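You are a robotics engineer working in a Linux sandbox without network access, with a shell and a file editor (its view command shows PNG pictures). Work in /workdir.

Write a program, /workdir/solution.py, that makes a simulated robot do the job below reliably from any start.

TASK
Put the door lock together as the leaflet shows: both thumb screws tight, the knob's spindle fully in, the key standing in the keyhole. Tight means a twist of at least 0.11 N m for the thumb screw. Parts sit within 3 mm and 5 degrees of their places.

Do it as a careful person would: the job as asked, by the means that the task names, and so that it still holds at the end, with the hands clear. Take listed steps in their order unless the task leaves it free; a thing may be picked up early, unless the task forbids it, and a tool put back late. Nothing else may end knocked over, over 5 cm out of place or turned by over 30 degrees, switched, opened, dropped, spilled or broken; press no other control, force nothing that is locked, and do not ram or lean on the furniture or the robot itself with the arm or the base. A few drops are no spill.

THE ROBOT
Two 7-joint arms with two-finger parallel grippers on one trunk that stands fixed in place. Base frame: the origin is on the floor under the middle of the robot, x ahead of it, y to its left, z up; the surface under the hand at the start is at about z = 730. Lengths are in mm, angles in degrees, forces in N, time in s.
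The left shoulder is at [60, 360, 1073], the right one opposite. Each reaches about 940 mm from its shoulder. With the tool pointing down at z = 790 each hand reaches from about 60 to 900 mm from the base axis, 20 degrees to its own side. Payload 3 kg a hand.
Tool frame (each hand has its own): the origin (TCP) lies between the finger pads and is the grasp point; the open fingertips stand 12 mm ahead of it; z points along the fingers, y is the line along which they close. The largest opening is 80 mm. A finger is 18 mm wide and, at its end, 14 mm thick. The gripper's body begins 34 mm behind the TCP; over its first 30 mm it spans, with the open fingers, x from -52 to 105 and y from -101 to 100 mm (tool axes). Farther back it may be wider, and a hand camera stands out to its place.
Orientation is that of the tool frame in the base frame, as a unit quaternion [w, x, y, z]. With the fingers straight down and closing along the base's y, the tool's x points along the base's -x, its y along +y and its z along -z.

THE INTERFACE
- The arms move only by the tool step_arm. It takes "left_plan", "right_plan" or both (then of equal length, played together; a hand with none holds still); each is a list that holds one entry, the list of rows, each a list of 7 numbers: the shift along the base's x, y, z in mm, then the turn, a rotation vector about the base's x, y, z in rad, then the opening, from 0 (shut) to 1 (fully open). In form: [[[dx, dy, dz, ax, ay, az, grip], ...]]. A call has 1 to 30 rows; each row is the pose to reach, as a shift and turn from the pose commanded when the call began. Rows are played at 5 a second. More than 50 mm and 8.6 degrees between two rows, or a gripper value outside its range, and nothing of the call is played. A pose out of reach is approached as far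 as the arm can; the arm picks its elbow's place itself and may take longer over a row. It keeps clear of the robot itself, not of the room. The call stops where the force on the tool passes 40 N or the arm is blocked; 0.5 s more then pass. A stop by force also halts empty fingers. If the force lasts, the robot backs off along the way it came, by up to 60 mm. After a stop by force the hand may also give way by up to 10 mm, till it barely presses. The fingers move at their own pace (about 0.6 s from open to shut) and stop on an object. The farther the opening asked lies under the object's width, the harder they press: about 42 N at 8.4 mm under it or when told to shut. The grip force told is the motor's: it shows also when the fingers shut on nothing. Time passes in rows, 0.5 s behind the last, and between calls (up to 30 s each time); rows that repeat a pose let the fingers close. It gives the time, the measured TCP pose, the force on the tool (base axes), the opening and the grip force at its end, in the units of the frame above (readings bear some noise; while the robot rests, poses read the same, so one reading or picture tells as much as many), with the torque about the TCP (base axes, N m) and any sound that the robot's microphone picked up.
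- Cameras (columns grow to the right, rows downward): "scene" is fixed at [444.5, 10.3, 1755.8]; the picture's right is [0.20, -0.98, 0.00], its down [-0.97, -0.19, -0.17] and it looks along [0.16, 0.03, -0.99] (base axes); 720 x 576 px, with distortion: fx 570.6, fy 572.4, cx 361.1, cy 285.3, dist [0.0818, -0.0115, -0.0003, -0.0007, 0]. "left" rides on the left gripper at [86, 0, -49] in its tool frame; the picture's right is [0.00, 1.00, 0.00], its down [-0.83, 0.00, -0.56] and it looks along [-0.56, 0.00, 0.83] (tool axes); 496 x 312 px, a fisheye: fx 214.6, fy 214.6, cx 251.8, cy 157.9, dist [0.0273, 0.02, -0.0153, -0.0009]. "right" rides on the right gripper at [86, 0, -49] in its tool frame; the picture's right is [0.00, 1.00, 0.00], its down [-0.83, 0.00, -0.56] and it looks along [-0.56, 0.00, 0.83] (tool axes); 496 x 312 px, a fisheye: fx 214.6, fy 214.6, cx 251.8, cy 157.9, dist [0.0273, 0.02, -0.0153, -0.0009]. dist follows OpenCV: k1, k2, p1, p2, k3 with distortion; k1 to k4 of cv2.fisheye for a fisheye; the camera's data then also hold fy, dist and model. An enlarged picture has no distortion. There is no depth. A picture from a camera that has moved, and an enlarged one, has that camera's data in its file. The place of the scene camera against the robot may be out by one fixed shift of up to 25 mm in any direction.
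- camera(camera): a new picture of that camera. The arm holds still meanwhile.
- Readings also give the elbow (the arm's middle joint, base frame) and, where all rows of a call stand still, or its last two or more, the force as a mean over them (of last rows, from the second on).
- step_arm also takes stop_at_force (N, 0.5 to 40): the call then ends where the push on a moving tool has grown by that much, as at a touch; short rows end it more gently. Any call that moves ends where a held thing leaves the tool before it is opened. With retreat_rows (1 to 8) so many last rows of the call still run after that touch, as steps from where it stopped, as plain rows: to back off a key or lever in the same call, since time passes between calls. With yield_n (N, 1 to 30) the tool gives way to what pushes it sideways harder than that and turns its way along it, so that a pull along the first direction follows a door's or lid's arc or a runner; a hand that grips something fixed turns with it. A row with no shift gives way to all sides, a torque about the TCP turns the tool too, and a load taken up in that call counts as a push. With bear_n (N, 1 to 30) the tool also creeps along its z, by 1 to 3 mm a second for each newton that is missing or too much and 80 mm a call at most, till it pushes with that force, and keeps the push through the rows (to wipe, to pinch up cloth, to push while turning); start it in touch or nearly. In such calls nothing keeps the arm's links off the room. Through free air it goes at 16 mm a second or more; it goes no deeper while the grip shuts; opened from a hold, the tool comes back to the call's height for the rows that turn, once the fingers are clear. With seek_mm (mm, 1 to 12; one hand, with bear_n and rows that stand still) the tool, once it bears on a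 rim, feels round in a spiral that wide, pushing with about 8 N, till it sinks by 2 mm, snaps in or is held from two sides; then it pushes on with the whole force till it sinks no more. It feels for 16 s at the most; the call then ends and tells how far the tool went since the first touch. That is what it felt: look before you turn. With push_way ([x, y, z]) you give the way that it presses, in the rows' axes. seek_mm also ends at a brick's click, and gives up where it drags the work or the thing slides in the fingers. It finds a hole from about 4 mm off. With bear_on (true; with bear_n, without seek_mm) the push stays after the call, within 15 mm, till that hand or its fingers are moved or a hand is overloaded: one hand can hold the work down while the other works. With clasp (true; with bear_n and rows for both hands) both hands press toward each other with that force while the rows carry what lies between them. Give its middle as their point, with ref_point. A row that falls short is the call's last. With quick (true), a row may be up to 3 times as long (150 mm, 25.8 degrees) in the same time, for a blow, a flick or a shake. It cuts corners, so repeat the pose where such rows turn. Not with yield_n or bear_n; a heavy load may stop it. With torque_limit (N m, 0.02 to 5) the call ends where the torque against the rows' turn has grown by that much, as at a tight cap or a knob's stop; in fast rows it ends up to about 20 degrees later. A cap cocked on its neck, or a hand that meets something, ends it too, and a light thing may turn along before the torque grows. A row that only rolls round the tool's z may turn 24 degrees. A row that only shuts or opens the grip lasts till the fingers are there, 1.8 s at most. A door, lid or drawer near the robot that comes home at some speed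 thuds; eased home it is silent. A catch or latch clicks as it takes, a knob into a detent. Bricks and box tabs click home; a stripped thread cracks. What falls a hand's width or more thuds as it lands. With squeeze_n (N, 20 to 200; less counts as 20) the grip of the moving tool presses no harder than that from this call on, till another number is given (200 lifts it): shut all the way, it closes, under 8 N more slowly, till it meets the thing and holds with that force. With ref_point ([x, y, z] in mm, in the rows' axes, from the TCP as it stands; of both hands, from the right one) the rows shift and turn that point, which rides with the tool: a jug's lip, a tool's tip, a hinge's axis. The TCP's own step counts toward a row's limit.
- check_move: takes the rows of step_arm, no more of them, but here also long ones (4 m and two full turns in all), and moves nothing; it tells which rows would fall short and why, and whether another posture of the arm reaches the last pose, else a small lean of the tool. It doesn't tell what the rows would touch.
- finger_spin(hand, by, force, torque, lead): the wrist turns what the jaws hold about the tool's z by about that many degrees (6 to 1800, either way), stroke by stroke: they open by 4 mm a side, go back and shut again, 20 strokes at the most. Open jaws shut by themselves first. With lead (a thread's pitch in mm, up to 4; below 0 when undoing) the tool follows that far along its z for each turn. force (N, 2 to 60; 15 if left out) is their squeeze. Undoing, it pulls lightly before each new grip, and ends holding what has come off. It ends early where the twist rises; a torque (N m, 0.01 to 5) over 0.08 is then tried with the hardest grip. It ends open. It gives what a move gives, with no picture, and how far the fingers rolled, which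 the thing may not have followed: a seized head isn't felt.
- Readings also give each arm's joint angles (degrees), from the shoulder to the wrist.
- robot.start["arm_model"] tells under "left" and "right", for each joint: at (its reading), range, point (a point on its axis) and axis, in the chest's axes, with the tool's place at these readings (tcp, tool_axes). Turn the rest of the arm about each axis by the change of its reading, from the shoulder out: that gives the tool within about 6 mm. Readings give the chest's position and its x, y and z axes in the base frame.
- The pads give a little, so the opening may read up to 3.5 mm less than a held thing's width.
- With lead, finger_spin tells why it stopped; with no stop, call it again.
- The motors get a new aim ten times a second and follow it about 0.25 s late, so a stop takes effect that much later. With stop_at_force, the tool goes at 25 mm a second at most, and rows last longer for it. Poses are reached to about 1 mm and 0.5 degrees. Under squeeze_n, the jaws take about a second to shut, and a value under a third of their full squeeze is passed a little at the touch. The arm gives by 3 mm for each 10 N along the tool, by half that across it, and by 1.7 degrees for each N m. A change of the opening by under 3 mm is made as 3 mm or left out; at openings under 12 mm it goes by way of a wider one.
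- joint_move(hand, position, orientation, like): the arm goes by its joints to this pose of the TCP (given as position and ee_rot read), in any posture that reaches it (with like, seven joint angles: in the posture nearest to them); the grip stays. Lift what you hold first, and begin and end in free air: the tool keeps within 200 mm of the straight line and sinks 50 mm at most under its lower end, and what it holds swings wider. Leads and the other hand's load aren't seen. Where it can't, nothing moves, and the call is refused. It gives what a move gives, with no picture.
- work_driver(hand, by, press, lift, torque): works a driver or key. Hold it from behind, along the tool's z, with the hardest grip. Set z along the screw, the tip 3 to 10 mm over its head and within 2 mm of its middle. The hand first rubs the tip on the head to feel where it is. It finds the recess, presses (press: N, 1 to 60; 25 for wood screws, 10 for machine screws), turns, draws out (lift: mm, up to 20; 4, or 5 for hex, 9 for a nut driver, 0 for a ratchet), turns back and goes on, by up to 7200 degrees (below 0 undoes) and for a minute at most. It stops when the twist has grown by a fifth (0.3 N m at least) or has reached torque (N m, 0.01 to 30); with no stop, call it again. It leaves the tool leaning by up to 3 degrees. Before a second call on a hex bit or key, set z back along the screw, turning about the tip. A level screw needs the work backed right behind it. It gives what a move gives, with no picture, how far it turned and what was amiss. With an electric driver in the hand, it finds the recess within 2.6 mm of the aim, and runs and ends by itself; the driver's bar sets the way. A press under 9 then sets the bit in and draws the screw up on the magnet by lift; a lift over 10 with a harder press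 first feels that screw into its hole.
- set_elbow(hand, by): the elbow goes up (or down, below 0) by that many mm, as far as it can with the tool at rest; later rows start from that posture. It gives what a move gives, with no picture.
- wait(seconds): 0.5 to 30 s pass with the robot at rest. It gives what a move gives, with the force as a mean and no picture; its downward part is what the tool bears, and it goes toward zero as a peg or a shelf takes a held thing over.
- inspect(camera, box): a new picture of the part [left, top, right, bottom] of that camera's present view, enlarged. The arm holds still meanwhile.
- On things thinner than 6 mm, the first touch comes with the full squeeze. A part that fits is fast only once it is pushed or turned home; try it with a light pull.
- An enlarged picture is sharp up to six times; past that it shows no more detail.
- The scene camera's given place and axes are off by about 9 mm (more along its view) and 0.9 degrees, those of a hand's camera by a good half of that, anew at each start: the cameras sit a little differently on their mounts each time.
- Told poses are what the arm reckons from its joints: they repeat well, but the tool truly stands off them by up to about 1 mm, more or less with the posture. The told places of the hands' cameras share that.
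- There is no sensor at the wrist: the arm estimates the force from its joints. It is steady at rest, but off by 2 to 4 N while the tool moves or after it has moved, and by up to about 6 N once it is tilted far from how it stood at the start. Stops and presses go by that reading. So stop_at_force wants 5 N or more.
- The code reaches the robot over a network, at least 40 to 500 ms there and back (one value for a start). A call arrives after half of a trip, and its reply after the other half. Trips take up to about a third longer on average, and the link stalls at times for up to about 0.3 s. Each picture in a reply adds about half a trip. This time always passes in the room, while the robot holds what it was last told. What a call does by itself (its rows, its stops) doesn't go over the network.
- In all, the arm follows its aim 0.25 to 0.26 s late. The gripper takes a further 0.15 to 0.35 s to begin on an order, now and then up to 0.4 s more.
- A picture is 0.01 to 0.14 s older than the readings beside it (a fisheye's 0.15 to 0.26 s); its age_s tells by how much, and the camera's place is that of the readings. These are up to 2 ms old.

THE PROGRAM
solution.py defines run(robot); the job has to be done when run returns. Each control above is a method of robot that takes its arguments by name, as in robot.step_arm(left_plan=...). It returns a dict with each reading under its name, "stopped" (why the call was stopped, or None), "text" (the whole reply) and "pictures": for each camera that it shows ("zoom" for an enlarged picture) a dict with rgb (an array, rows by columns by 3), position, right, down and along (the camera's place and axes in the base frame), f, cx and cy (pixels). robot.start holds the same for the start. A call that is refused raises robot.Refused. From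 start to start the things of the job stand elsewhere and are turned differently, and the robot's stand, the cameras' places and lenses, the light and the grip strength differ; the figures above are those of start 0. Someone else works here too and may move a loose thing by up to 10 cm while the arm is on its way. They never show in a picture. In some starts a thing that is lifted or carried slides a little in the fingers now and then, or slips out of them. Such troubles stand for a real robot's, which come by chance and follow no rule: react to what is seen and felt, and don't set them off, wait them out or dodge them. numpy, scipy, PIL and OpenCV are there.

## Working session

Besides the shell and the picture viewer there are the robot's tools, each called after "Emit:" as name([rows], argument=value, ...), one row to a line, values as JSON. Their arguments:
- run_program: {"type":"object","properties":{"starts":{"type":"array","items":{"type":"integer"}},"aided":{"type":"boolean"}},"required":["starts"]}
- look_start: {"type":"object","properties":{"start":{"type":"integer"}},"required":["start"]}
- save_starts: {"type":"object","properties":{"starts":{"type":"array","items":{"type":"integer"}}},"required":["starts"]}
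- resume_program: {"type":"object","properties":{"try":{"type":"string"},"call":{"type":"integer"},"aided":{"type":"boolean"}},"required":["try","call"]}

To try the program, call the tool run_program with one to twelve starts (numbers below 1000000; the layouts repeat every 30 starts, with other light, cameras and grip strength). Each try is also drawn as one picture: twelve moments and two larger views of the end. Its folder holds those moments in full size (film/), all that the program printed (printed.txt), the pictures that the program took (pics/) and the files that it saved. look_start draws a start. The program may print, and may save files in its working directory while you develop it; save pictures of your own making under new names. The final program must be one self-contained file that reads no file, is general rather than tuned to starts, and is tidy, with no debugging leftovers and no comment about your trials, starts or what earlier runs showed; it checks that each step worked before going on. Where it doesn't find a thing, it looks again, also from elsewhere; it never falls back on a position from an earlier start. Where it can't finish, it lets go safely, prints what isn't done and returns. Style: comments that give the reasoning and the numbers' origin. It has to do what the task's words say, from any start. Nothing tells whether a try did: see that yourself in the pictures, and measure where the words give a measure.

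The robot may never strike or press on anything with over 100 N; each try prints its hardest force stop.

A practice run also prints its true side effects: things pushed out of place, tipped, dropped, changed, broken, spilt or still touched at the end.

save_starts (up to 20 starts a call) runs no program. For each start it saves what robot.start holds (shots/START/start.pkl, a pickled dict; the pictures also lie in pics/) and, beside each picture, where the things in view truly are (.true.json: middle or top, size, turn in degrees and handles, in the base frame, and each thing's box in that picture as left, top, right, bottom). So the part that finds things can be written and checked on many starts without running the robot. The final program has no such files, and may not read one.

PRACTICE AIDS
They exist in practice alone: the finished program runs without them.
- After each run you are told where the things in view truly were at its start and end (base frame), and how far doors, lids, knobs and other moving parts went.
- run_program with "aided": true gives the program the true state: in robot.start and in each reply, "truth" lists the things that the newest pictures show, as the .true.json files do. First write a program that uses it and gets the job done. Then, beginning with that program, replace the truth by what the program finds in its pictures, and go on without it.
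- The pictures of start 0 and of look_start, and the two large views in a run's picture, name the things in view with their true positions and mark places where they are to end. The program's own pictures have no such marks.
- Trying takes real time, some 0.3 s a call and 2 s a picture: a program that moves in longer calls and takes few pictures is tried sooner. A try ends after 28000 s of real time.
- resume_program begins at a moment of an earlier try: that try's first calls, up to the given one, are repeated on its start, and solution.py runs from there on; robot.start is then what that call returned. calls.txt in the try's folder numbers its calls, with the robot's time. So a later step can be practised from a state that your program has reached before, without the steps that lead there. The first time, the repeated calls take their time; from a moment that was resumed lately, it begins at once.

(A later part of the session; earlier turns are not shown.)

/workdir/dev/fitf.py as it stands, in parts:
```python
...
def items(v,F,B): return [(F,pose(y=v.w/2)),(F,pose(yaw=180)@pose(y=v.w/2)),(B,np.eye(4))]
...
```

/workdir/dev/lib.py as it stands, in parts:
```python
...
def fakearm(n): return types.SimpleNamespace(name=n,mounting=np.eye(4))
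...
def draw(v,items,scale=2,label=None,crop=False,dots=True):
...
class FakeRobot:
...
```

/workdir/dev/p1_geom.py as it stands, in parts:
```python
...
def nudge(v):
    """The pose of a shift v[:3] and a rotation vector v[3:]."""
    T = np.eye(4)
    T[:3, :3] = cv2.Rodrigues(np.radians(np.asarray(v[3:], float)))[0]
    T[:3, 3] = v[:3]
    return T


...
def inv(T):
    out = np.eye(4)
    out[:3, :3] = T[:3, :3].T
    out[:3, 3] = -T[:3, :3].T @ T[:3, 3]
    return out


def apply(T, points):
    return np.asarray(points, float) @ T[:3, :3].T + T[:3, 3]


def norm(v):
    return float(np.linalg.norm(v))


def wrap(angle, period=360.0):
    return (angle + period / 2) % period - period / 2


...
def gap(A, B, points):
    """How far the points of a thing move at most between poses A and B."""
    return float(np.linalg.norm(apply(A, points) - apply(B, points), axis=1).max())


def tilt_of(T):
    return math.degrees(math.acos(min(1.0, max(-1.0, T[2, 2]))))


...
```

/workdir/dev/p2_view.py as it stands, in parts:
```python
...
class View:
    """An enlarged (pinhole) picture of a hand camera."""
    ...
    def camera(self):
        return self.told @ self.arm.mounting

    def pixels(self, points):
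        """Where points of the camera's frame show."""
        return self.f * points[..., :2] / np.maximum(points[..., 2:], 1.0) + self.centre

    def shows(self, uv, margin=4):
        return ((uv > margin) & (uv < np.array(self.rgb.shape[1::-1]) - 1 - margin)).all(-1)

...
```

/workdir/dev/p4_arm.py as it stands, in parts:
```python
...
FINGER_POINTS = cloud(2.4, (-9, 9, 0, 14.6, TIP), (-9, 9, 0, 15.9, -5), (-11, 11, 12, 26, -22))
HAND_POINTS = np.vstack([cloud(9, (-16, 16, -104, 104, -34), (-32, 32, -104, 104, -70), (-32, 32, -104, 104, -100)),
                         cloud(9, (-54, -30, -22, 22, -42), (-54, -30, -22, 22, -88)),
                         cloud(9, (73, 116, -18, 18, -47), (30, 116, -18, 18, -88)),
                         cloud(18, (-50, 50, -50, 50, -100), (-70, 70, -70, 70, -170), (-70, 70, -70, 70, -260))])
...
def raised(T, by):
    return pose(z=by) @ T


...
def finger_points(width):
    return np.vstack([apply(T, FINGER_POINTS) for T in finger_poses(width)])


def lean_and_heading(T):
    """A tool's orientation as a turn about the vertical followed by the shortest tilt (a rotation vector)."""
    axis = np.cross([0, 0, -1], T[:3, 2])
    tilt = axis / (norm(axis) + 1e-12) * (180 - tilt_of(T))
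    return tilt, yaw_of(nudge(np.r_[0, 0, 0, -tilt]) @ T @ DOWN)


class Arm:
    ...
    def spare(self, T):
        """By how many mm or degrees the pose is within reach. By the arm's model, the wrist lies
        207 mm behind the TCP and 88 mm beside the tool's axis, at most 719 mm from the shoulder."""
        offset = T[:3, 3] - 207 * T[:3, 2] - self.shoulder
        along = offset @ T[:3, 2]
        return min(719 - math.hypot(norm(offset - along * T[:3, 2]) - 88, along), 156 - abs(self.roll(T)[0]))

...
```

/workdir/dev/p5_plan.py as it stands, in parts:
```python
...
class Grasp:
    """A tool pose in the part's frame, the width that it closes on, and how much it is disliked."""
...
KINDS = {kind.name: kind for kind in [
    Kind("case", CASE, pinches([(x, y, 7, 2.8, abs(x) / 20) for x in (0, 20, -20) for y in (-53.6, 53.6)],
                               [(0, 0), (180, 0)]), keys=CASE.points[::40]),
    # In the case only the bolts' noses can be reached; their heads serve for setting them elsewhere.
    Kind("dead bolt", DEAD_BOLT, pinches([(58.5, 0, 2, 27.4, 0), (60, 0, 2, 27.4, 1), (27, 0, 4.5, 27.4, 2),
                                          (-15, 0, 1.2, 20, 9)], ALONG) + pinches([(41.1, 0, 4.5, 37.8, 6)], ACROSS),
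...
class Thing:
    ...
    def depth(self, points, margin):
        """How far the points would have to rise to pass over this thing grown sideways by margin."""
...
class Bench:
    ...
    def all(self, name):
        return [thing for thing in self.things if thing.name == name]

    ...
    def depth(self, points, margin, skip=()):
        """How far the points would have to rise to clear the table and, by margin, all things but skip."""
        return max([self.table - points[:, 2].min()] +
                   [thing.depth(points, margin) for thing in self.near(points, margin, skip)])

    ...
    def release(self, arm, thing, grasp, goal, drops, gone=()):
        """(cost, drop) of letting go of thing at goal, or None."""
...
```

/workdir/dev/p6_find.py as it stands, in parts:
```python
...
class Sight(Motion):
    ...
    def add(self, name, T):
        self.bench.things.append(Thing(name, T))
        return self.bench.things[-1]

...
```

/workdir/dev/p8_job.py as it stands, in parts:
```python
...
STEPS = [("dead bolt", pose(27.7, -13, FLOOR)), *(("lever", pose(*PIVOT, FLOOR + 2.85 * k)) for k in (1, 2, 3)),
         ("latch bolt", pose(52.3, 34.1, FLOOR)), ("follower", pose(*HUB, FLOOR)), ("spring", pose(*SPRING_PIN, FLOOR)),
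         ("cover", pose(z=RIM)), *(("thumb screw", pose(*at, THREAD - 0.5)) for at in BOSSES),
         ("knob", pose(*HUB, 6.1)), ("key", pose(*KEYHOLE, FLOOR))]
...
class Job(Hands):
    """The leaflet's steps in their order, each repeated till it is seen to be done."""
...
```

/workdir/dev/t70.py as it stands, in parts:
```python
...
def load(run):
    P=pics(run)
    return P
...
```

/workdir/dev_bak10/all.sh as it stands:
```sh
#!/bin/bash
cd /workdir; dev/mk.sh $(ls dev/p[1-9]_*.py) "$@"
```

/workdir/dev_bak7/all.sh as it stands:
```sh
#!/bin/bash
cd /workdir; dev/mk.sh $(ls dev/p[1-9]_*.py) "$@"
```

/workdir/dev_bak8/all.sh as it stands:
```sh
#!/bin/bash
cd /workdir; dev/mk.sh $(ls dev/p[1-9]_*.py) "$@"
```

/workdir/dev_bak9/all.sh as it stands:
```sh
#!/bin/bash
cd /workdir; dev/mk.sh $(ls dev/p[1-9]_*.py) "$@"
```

View /workdir/out/m.png

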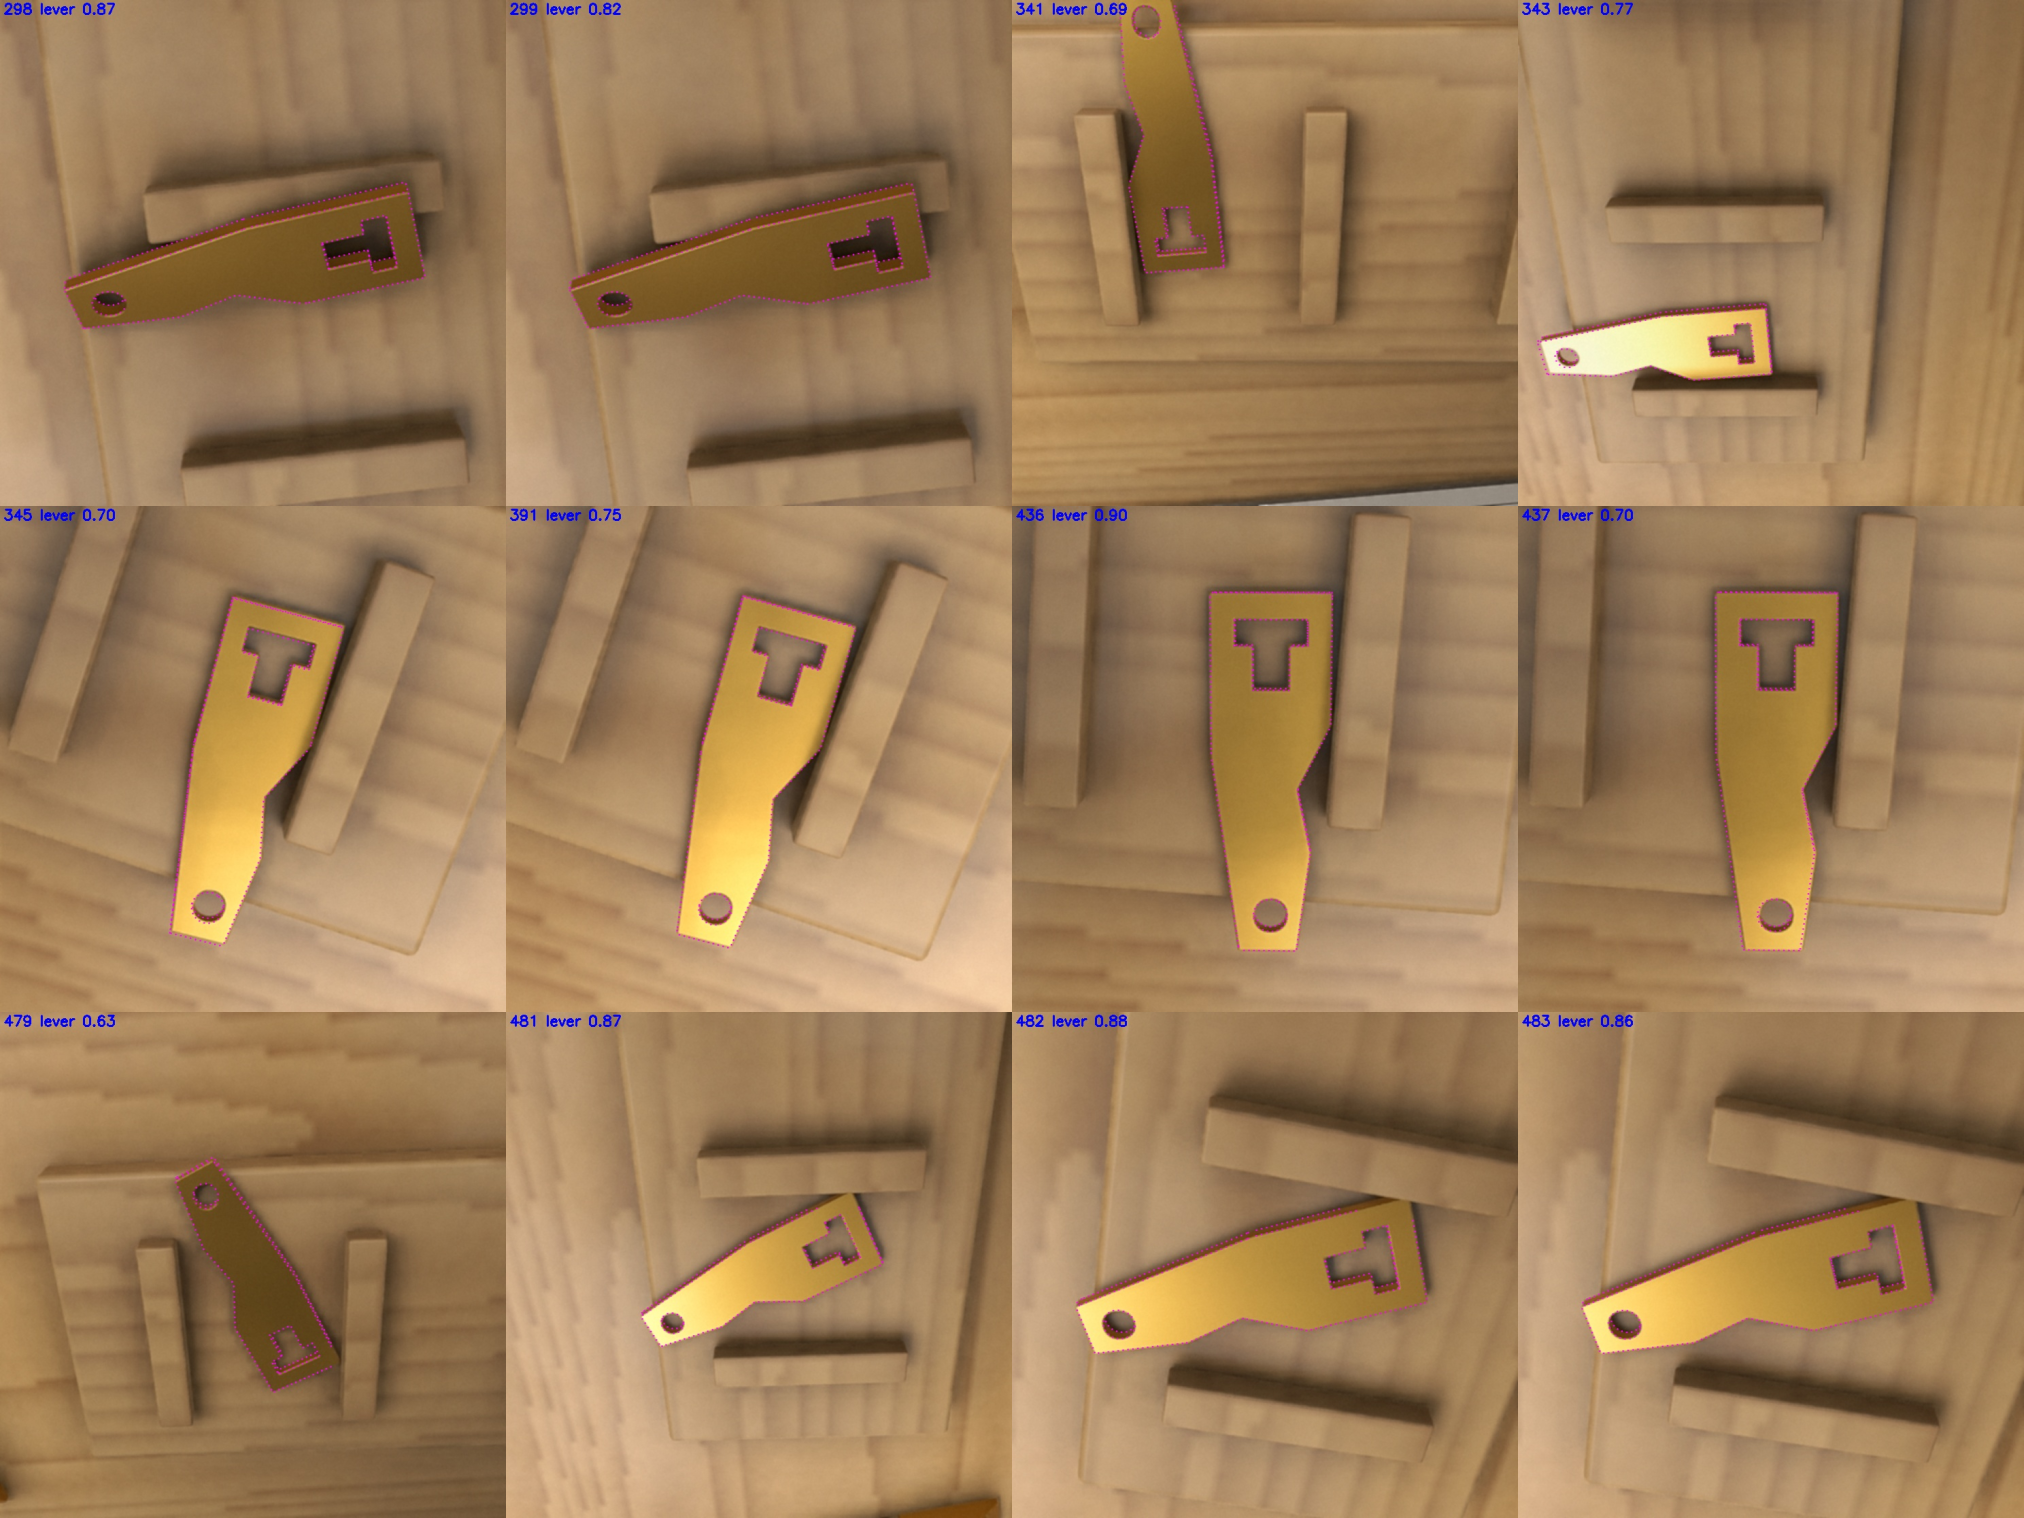

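```bash
cd /workdir && cat > dev/t74.py <<'E'
from lib import *
def bench(run,tag,n):
    job=Job(FakeRobot(n%30)); st=pickle.load(open(f'/workdir/runs/{run}/state_{tag}.pkl','rb'))
    job.bench.table, job.bench.outline = st['table'], st['outline']
    for n,T,seat in st['things']: job.add(n,T).seat=seat
    job.case=job.bench.all('case')[0]; return job
if __name__=='__main__':
  for run,tag,n,gi in (('043_start210',1,210,180),('043_start229',3,229,0)):
    job=bench(run,tag,n); B=job.bench; arm=job.arms[0]
    lever=[t for t in B.all('lever') if t.seat is None][0]
    g=[g for g in KINDS['lever'].grasps if not g.leans and abs(g.T[0,3]-47)<.1 and g.T[2,3]<11 and abs(wrap(lean_and_heading(g.T)[1]-gi))<1][0]
    goal=job.case.T@STEPS[tag][1]
    print(run,'table',B.table,'case',job.case.T[:3,3],round(tilt_of(job.case.T),2))
    for drop in (0.5,2.5,4):
        T=raised(goal,drop)@g.T
        print(' drop',drop,'spare',arm.spare(T),[ (round(B.depth(apply(T,finger_points(21.8+2*s)),m,[lever]),2), round(B.depth(apply(T,HAND_POINTS),2+3*m,[lever])+1+m,2)) for s,m in ((1.5,4),(1.2,2),(1,1))])
    rng=np.random.default_rng(0); ok=[]
    for k in range(60):
        h=Grasp(g.T@nudge(rng.normal(0,1,6)*[.7,.1,.7,.3,1,.6]),21.8)
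        ok.append((bool(B.release(arm,lever,h,goal,(0.5,2.5))),bool(B.release(arm,lever,h,goal,(0.5,2.5,4))),gap(h.T,g.T,FINGER_POINTS)>1.5))
    print(np.mean(ok,0))
E
cd dev && OMP_NUM_THREADS=1 python3 t74.py; grep -h 'slid too far' /workdir/runs/0[34]*/log.txt | wc -l;  grep -l 'slid too far' /workdir/runs/0[34]*/log.txt
```

```text
043_start210 table 729.8843448425732 case [649.5   74.22 730.35] 0.05
 drop 0.5 spare 147.73385152014373 [(np.float64(0.7), np.float64(-21.59)), (np.float64(0.7), np.float64(-23.59)), (np.float64(0.7), np.float64(-24.6))]
 drop 2.5 spare 147.73385152014373 [(np.float64(-1.3), np.float64(-23.59)), (np.float64(-1.3), np.float64(-25.59)), (np.float64(-1.3), np.float64(-26.6))]
 drop 4 spare 147.73385152014373 [(np.float64(-2.8), np.float64(-25.09)), (np.float64(-2.8), np.float64(-27.09)), (np.float64(-2.8), np.float64(-28.1))]
[0.87 1.   0.23]
043_start229 table 729.3492770729968 case [635.41  90.93 729.16] 0.54
 drop 0.5 spare 138.63467513938957 [(np.float64(0.74), np.float64(-27.28)), (np.float64(0.72), np.float64(-29.28)), (np.float64(0.71), np.float64(-30.29))]
 drop 2.5 spare 138.63467513938957 [(np.float64(-1.26), np.float64(-29.28)), (np.float64(-1.28), np.float64(-31.28)), (np.float64(-1.29), np.float64(-32.29))]
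 drop 4 spare 138.63467513938957 [(np.float64(-2.76), np.float64(-30.78)), (np.float64(-2.78), np.float64(-32.78)), (np.float64(-2.79), np.float64(-33.79))]
[0.77 1.   0.23]
8
/workdir/runs/033_start138/log.txt
/workdir/runs/034_start140/log.txt
/workdir/runs/035_start146/log.txt
/workdir/runs/039_start154/log.txt
/workdir/runs/040_start178/log.txt
/workdir/runs/043_start210/log.txt
/workdir/runs/043_start229/log.txt
```

```bash
cd /workdir && python3 - <<'E'
import json,glob
for n in (0,15,28,3):
  seen=set()
  for f in glob.glob(f'/workdir/shots/{n}/pics/*.true.json'):
    for x in json.load(open(f))['things']:
      if 'holder' in x['name'] and x['name'] not in seen: seen.add(x['name']); print(n,{k:v for k,v in x.items() if k!='box'})
E
grep found runs/043_start225/log.txt | head -1 | cut -c1-1200; grep -n -E '^(32[0-9]|34[0-9]|41[0-9]|42[0-2]) ' runs/043_start225/calls.txt | head -50 | tr '\n' ';'; ls runs/043_start225/pics | grep png | wc -l
```

```text
0 {'name': 'screw holder', 'centre': [649.0, -172.0, 748.0], 'size': [200.0, 60.0, 36.0], 'yaw': -90.0, 'tilt': 0, 'foot_top_z': [730.0, 766.0]}
0 {'name': 'cover holder', 'centre': [775.0, -149.0, 739.0], 'size': [120.0, 80.0, 18.0], 'yaw': -78.0, 'tilt': 0, 'foot_top_z': [730.0, 748.0]}
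0 {'name': 'lever holder', 'centre': [829.0, 347.0, 740.0], 'size': [170.0, 90.0, 20.0], 'yaw': -94.0, 'tilt': 0, 'foot_top_z': [730.0, 750.0]}
15 {'name': 'screw holder', 'centre': [614.0, -160.0, 748.0], 'size': [200.0, 60.0, 36.0], 'yaw': -97.0, 'tilt': 0, 'foot_top_z': [730.0, 766.0]}
15 {'name': 'cover holder', 'centre': [788.0, -156.0, 739.0], 'size': [120.0, 80.0, 18.0], 'yaw': -108.0, 'tilt': 0, 'foot_top_z': [730.0, 748.0]}
15 {'name': 'lever holder', 'centre': [796.0, 341.0, 740.0], 'size': [170.0, 90.0, 20.0], 'yaw': -89.0, 'tilt': 0, 'foot_top_z': [730.0, 750.0]}
28 {'name': 'screw holder', 'centre': [646.0, -107.0, 748.0], 'size': [200.0, 60.0, 36.0], 'yaw': -87.0, 'tilt': 0, 'foot_top_z': [730.0, 766.0]}
28 {'name': 'cover holder', 'centre': [750.0, -123.0, 739.0], 'size': [120.0, 80.0, 18.0], 'yaw': -85.0, 'tilt': 0, 'foot_top_z': [730.0, 748.0]}
3 {'name': 'screw holder', 'centre': [624.0, -212.0, 748.0], 'size': [200.0, 60.0, 36.0], 'yaw': -82.0, 'tilt': 0, 'foot_top_z': [730.0, 766.0]}
3 {'name': 'cover holder', 'centre': [791.0, -138.0, 739.0], 'size': [120.0, 80.0, 18.0], 'yaw': -107.0, 'tilt': 0, 'foot_top_z': [730.0, 748.0]}
3 {'name': 'lever holder', 'centre': [772.0, 253.0, 740.0], 'size': [170.0, 90.0, 20.0], 'yaw': -103.0, 'tilt': 0, 'foot_top_z': [730.0, 750.0]}
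[162s c77] found [('leaflet', [987.0, 233.0, 862.0], 4), ('case', [783.0, 47.0, 742.0], -82), ('cover', [787.0, -198.0, 753.0], 104), ('screw holder', [614.0, -162.0, 747.0], -97), ('thumb screw', [623.0, -87.0, 766.0], -97), ('thumb screw', [618.0, -132.0, 766.0], -97), ('key', [612.0, -177.0, 773.0], -97), ('lever holder', [796.0, 339.0, 739.0], -89), ('lever', [791.0, 394.0, 751.0], 1), ('lever', [792.0, 339.0, 751.0], 1), ('lever', [792.0, 284.0, 751.0], 1), ('knob', [651.0, -318.0, 745.0], -102), ('dead bolt', [623.0, 62.0, 737.0], 41), ('latch bolt', [777.0, 196.0, 737.0], 9), ('follower', [652.0, 480.0, 738.0], 83), ('spring', [603.0, 217.0, 736.0], -148), ('cover holder', [789.0, -157.0, 738.0], -108)]
320:320 632.4 s step_arm;321:321 633.9 s step_arm;322:322 634.2 s inspect;323:323 638.1 s step_arm;324:324 638.5 s inspect;325:325 659.5 s step_arm;326:326 659.8 s inspect;327:327 661.9 s step_arm;328:328 662.3 s inspect;329:329 664.2 s step_arm;340:340 693.1 s inspect;341:341 698.5 s step_arm;342:342 700.2 s step_arm;343:343 700.6 s inspect;344:344 704.5 s step_arm;345:345 704.8 s inspect;346:346 721.9 s step_arm;347:347 722.2 s inspect;348:348 724.2 s step_arm;349:349 724.6 s inspect;410:410 862.5 s step_arm;411:411 863.0 s inspect;412:412 868.6 s step_arm;413:413 870.0 s step_arm;414:414 870.5 s inspect;415:415 874.4 s step_arm;416:416 874.7 s inspect;417:417 889.7 s step_arm;418:418 890.1 s inspect;419:419 892.0 s step_arm;420:420 892.4 s inspect;421:421 894.3 s step_arm;422:422 896.9 s step_arm;494
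```

```bash
cd /workdir && cat > dev/t75.py <<'E'
# overlay holder models on close pictures
from lib import *
from t74 import bench
def views_of(run,n,tag,name,maxd=330):
    job=bench(run,tag,n); st=pickle.load(open(f'/workdir/runs/{run}/state_{tag}.pkl','rb'))
    A=[fakearm('left'),fakearm('right')]
    for a,s in zip(A,st['arms']): a.mounting=s[0]
    h=job.bench.all(name)[0]; out=[]
    for f in sorted(glob.glob(f'/workdir/runs/{run}/pics/*_zoom.json')):
        p=json.load(open(f)); c=np.array(p['position'])
        if norm(c-h.middle)>maxd: continue
        p['rgb']=cv2.imread(f[:-4]+'png')[:,:,::-1].copy()
        v=View(p,A[0 if name=='lever holder' else 1]); v.file=f
        share=v.shows(v.pixels(apply(inv(v.camera),h.points))).mean()
        if share>0.25: out.append(v); v.share=share
    return job,h,out
if __name__=='__main__':
    job,h,V=views_of('043_start225',225,3,'lever holder')
    print([(v.file[-13:-10],round(v.share,2),int(norm(v.camera[:3,3]-h.middle))) for v in V])
    V=[v for v in V if int(v.file.split('/')[-1].split('_')[0])>380]
    V=sorted(V,key=lambda v:-v.share)[:6]
    ims=[draw(v,[(h.shape,h.T)],1.35,v.file[-13:-10]) for v in V]
    cv2.imwrite('../out/m.png',np.vstack([np.hstack(ims[:3]),np.hstack(ims[3:6])]))
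E
cd dev && OMP_NUM_THREADS=1 python3 t75.py
```

```text
[('246', np.float64(0.32), 231), ('248', np.float64(0.31), 156), ('254', np.float64(0.26), 145), ('274', np.float64(0.25), 214), ('302', np.float64(0.29), 319), ('303', np.float64(0.33), 319), ('308', np.float64(0.77), 209), ('312', np.float64(0.68), 197), ('314', np.float64(0.75), 198), ('316', np.float64(0.32), 221), ('319', np.float64(0.31), 150), ('324', np.float64(0.25), 140), ('346', np.float64(0.41), 205), ('348', np.float64(0.42), 123), ('362', np.float64(0.77), 206), ('365', np.float64(0.69), 198), ('368', np.float64(0.73), 197), ('370', np.float64(0.29), 204), ('372', np.float64(0.27), 117), ('385', np.float64(0.59), 225), ('388', np.float64(0.41), 194), ('390', np.float64(0.43), 196), ('393', np.float64(0.29), 203), ('395', np.float64(0.27), 119), ('422', np.float64(0.63), 224), ('425', np.float64(0.43), 194), ('427', np.float64(0.44), 196), ('430', np.float64(0.26), 205), ('460', np.float64(0.68), 216), ('463', np.float64(0.53), 195), ('465', np.float64(0.56), 195), ('467', np.float64(0.42), 181), ('469', np.float64(0.48), 105), ('567', np.float64(0.35), 267)]
```

View /workdir/out/m.png

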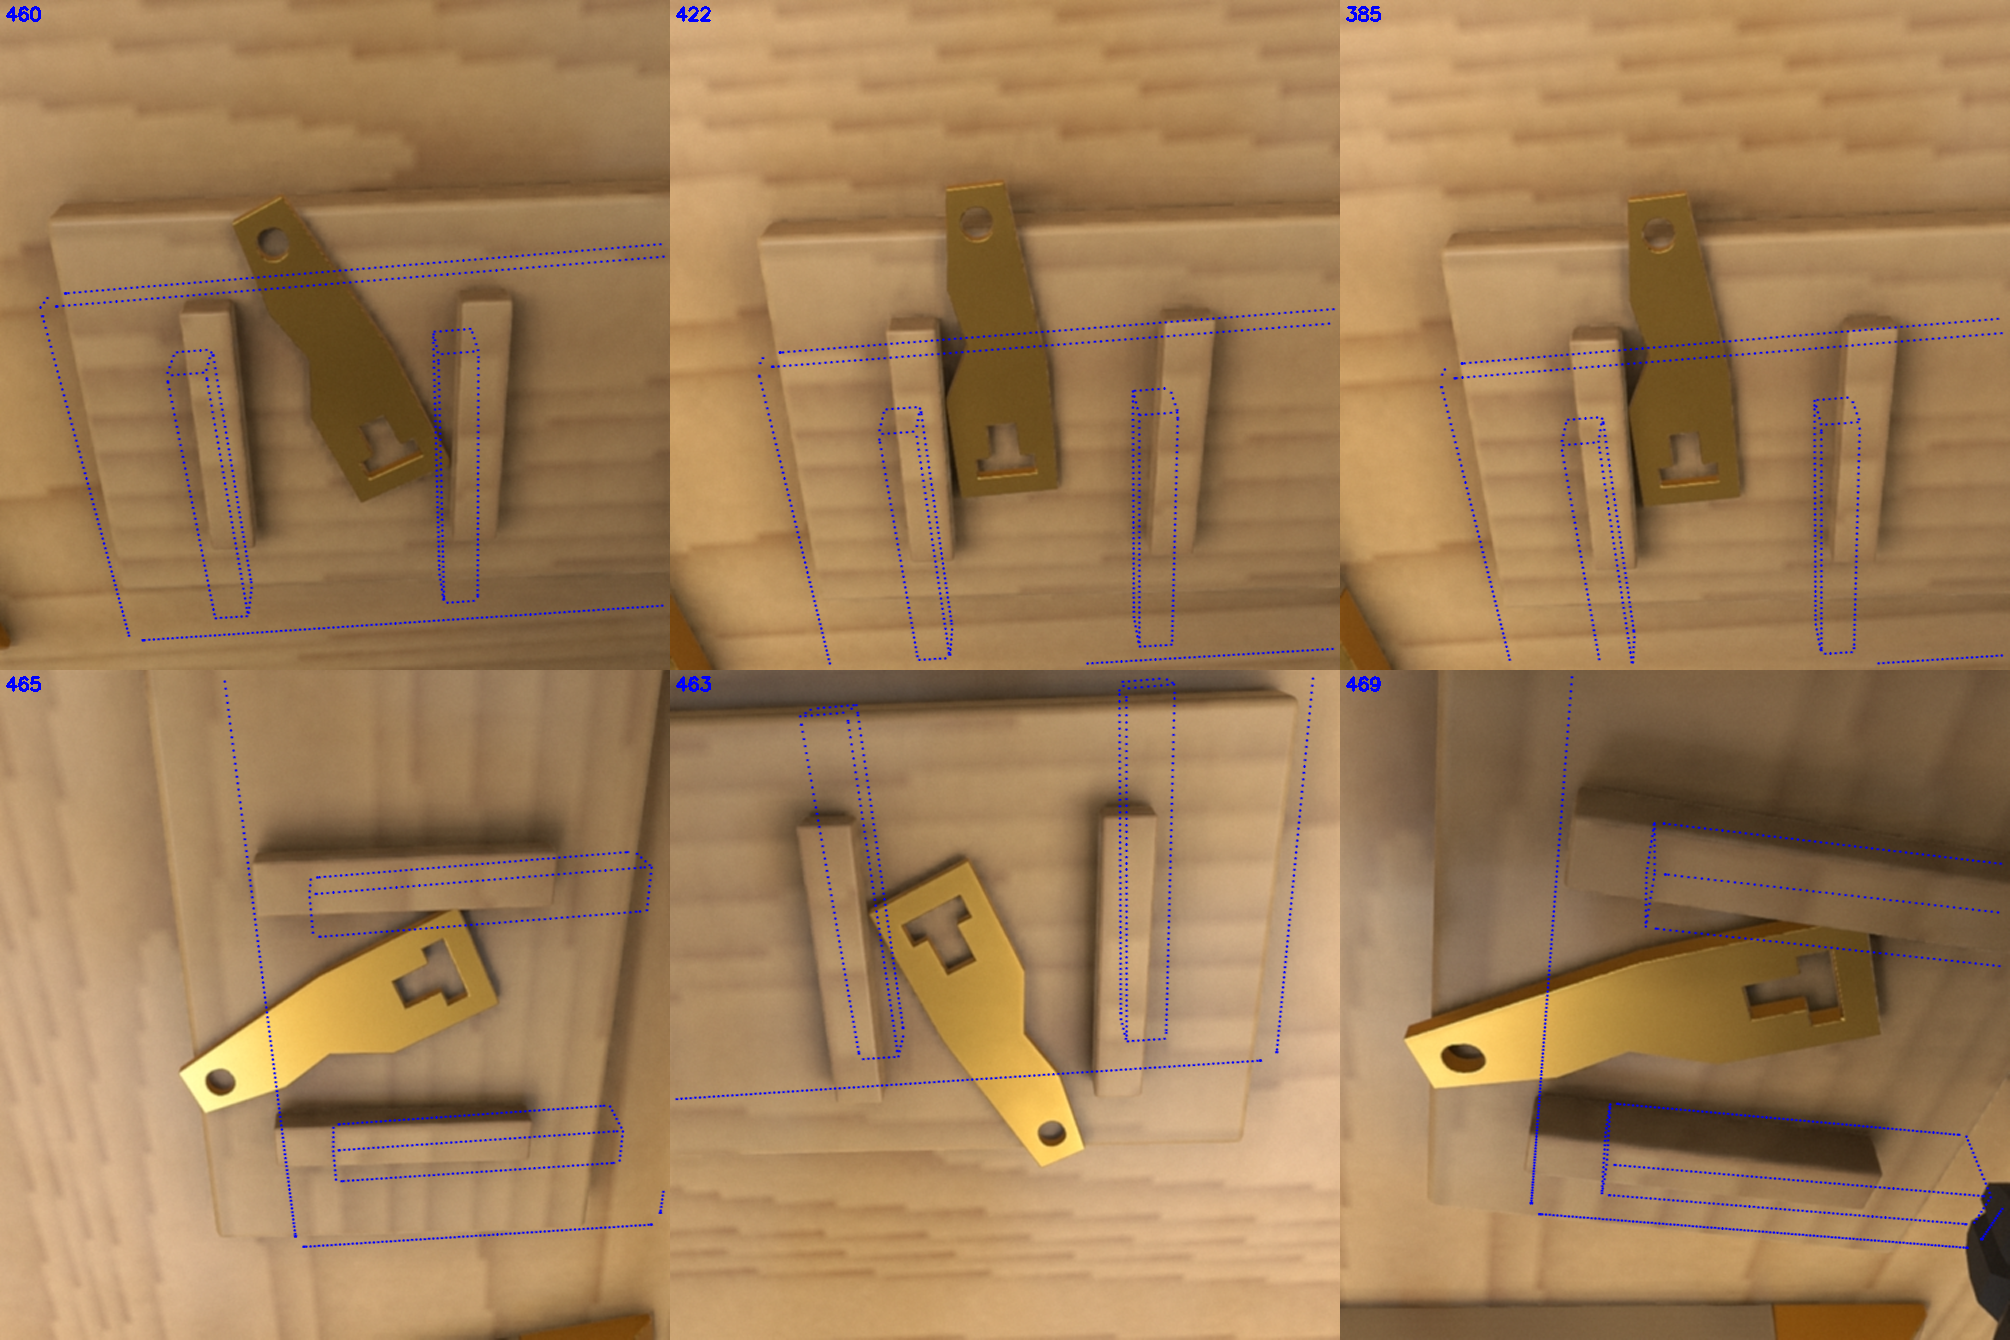

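```bash
cd /workdir && wc -l dev/p*.py && cat dev/all.sh
```

```text
   259 dev/p1_geom.py
   400 dev/p2_view.py
    87 dev/p3_models.py
   248 dev/p4_arm.py
   410 dev/p5_plan.py
   451 dev/p6_find.py
   180 dev/p7_hands.py
   302 dev/p8_job.py
  2337 total
#!/bin/bash
cd /workdir; python3 - $(ls dev/p[1-9]_*.py) "$@" <<'P'
import sys,ast
s='\n\n\n'.join(open(f).read().strip('\n') for f in sys.argv[1:])+'\n'
ast.parse(s); open('solution.py','w').write(s)
P
```

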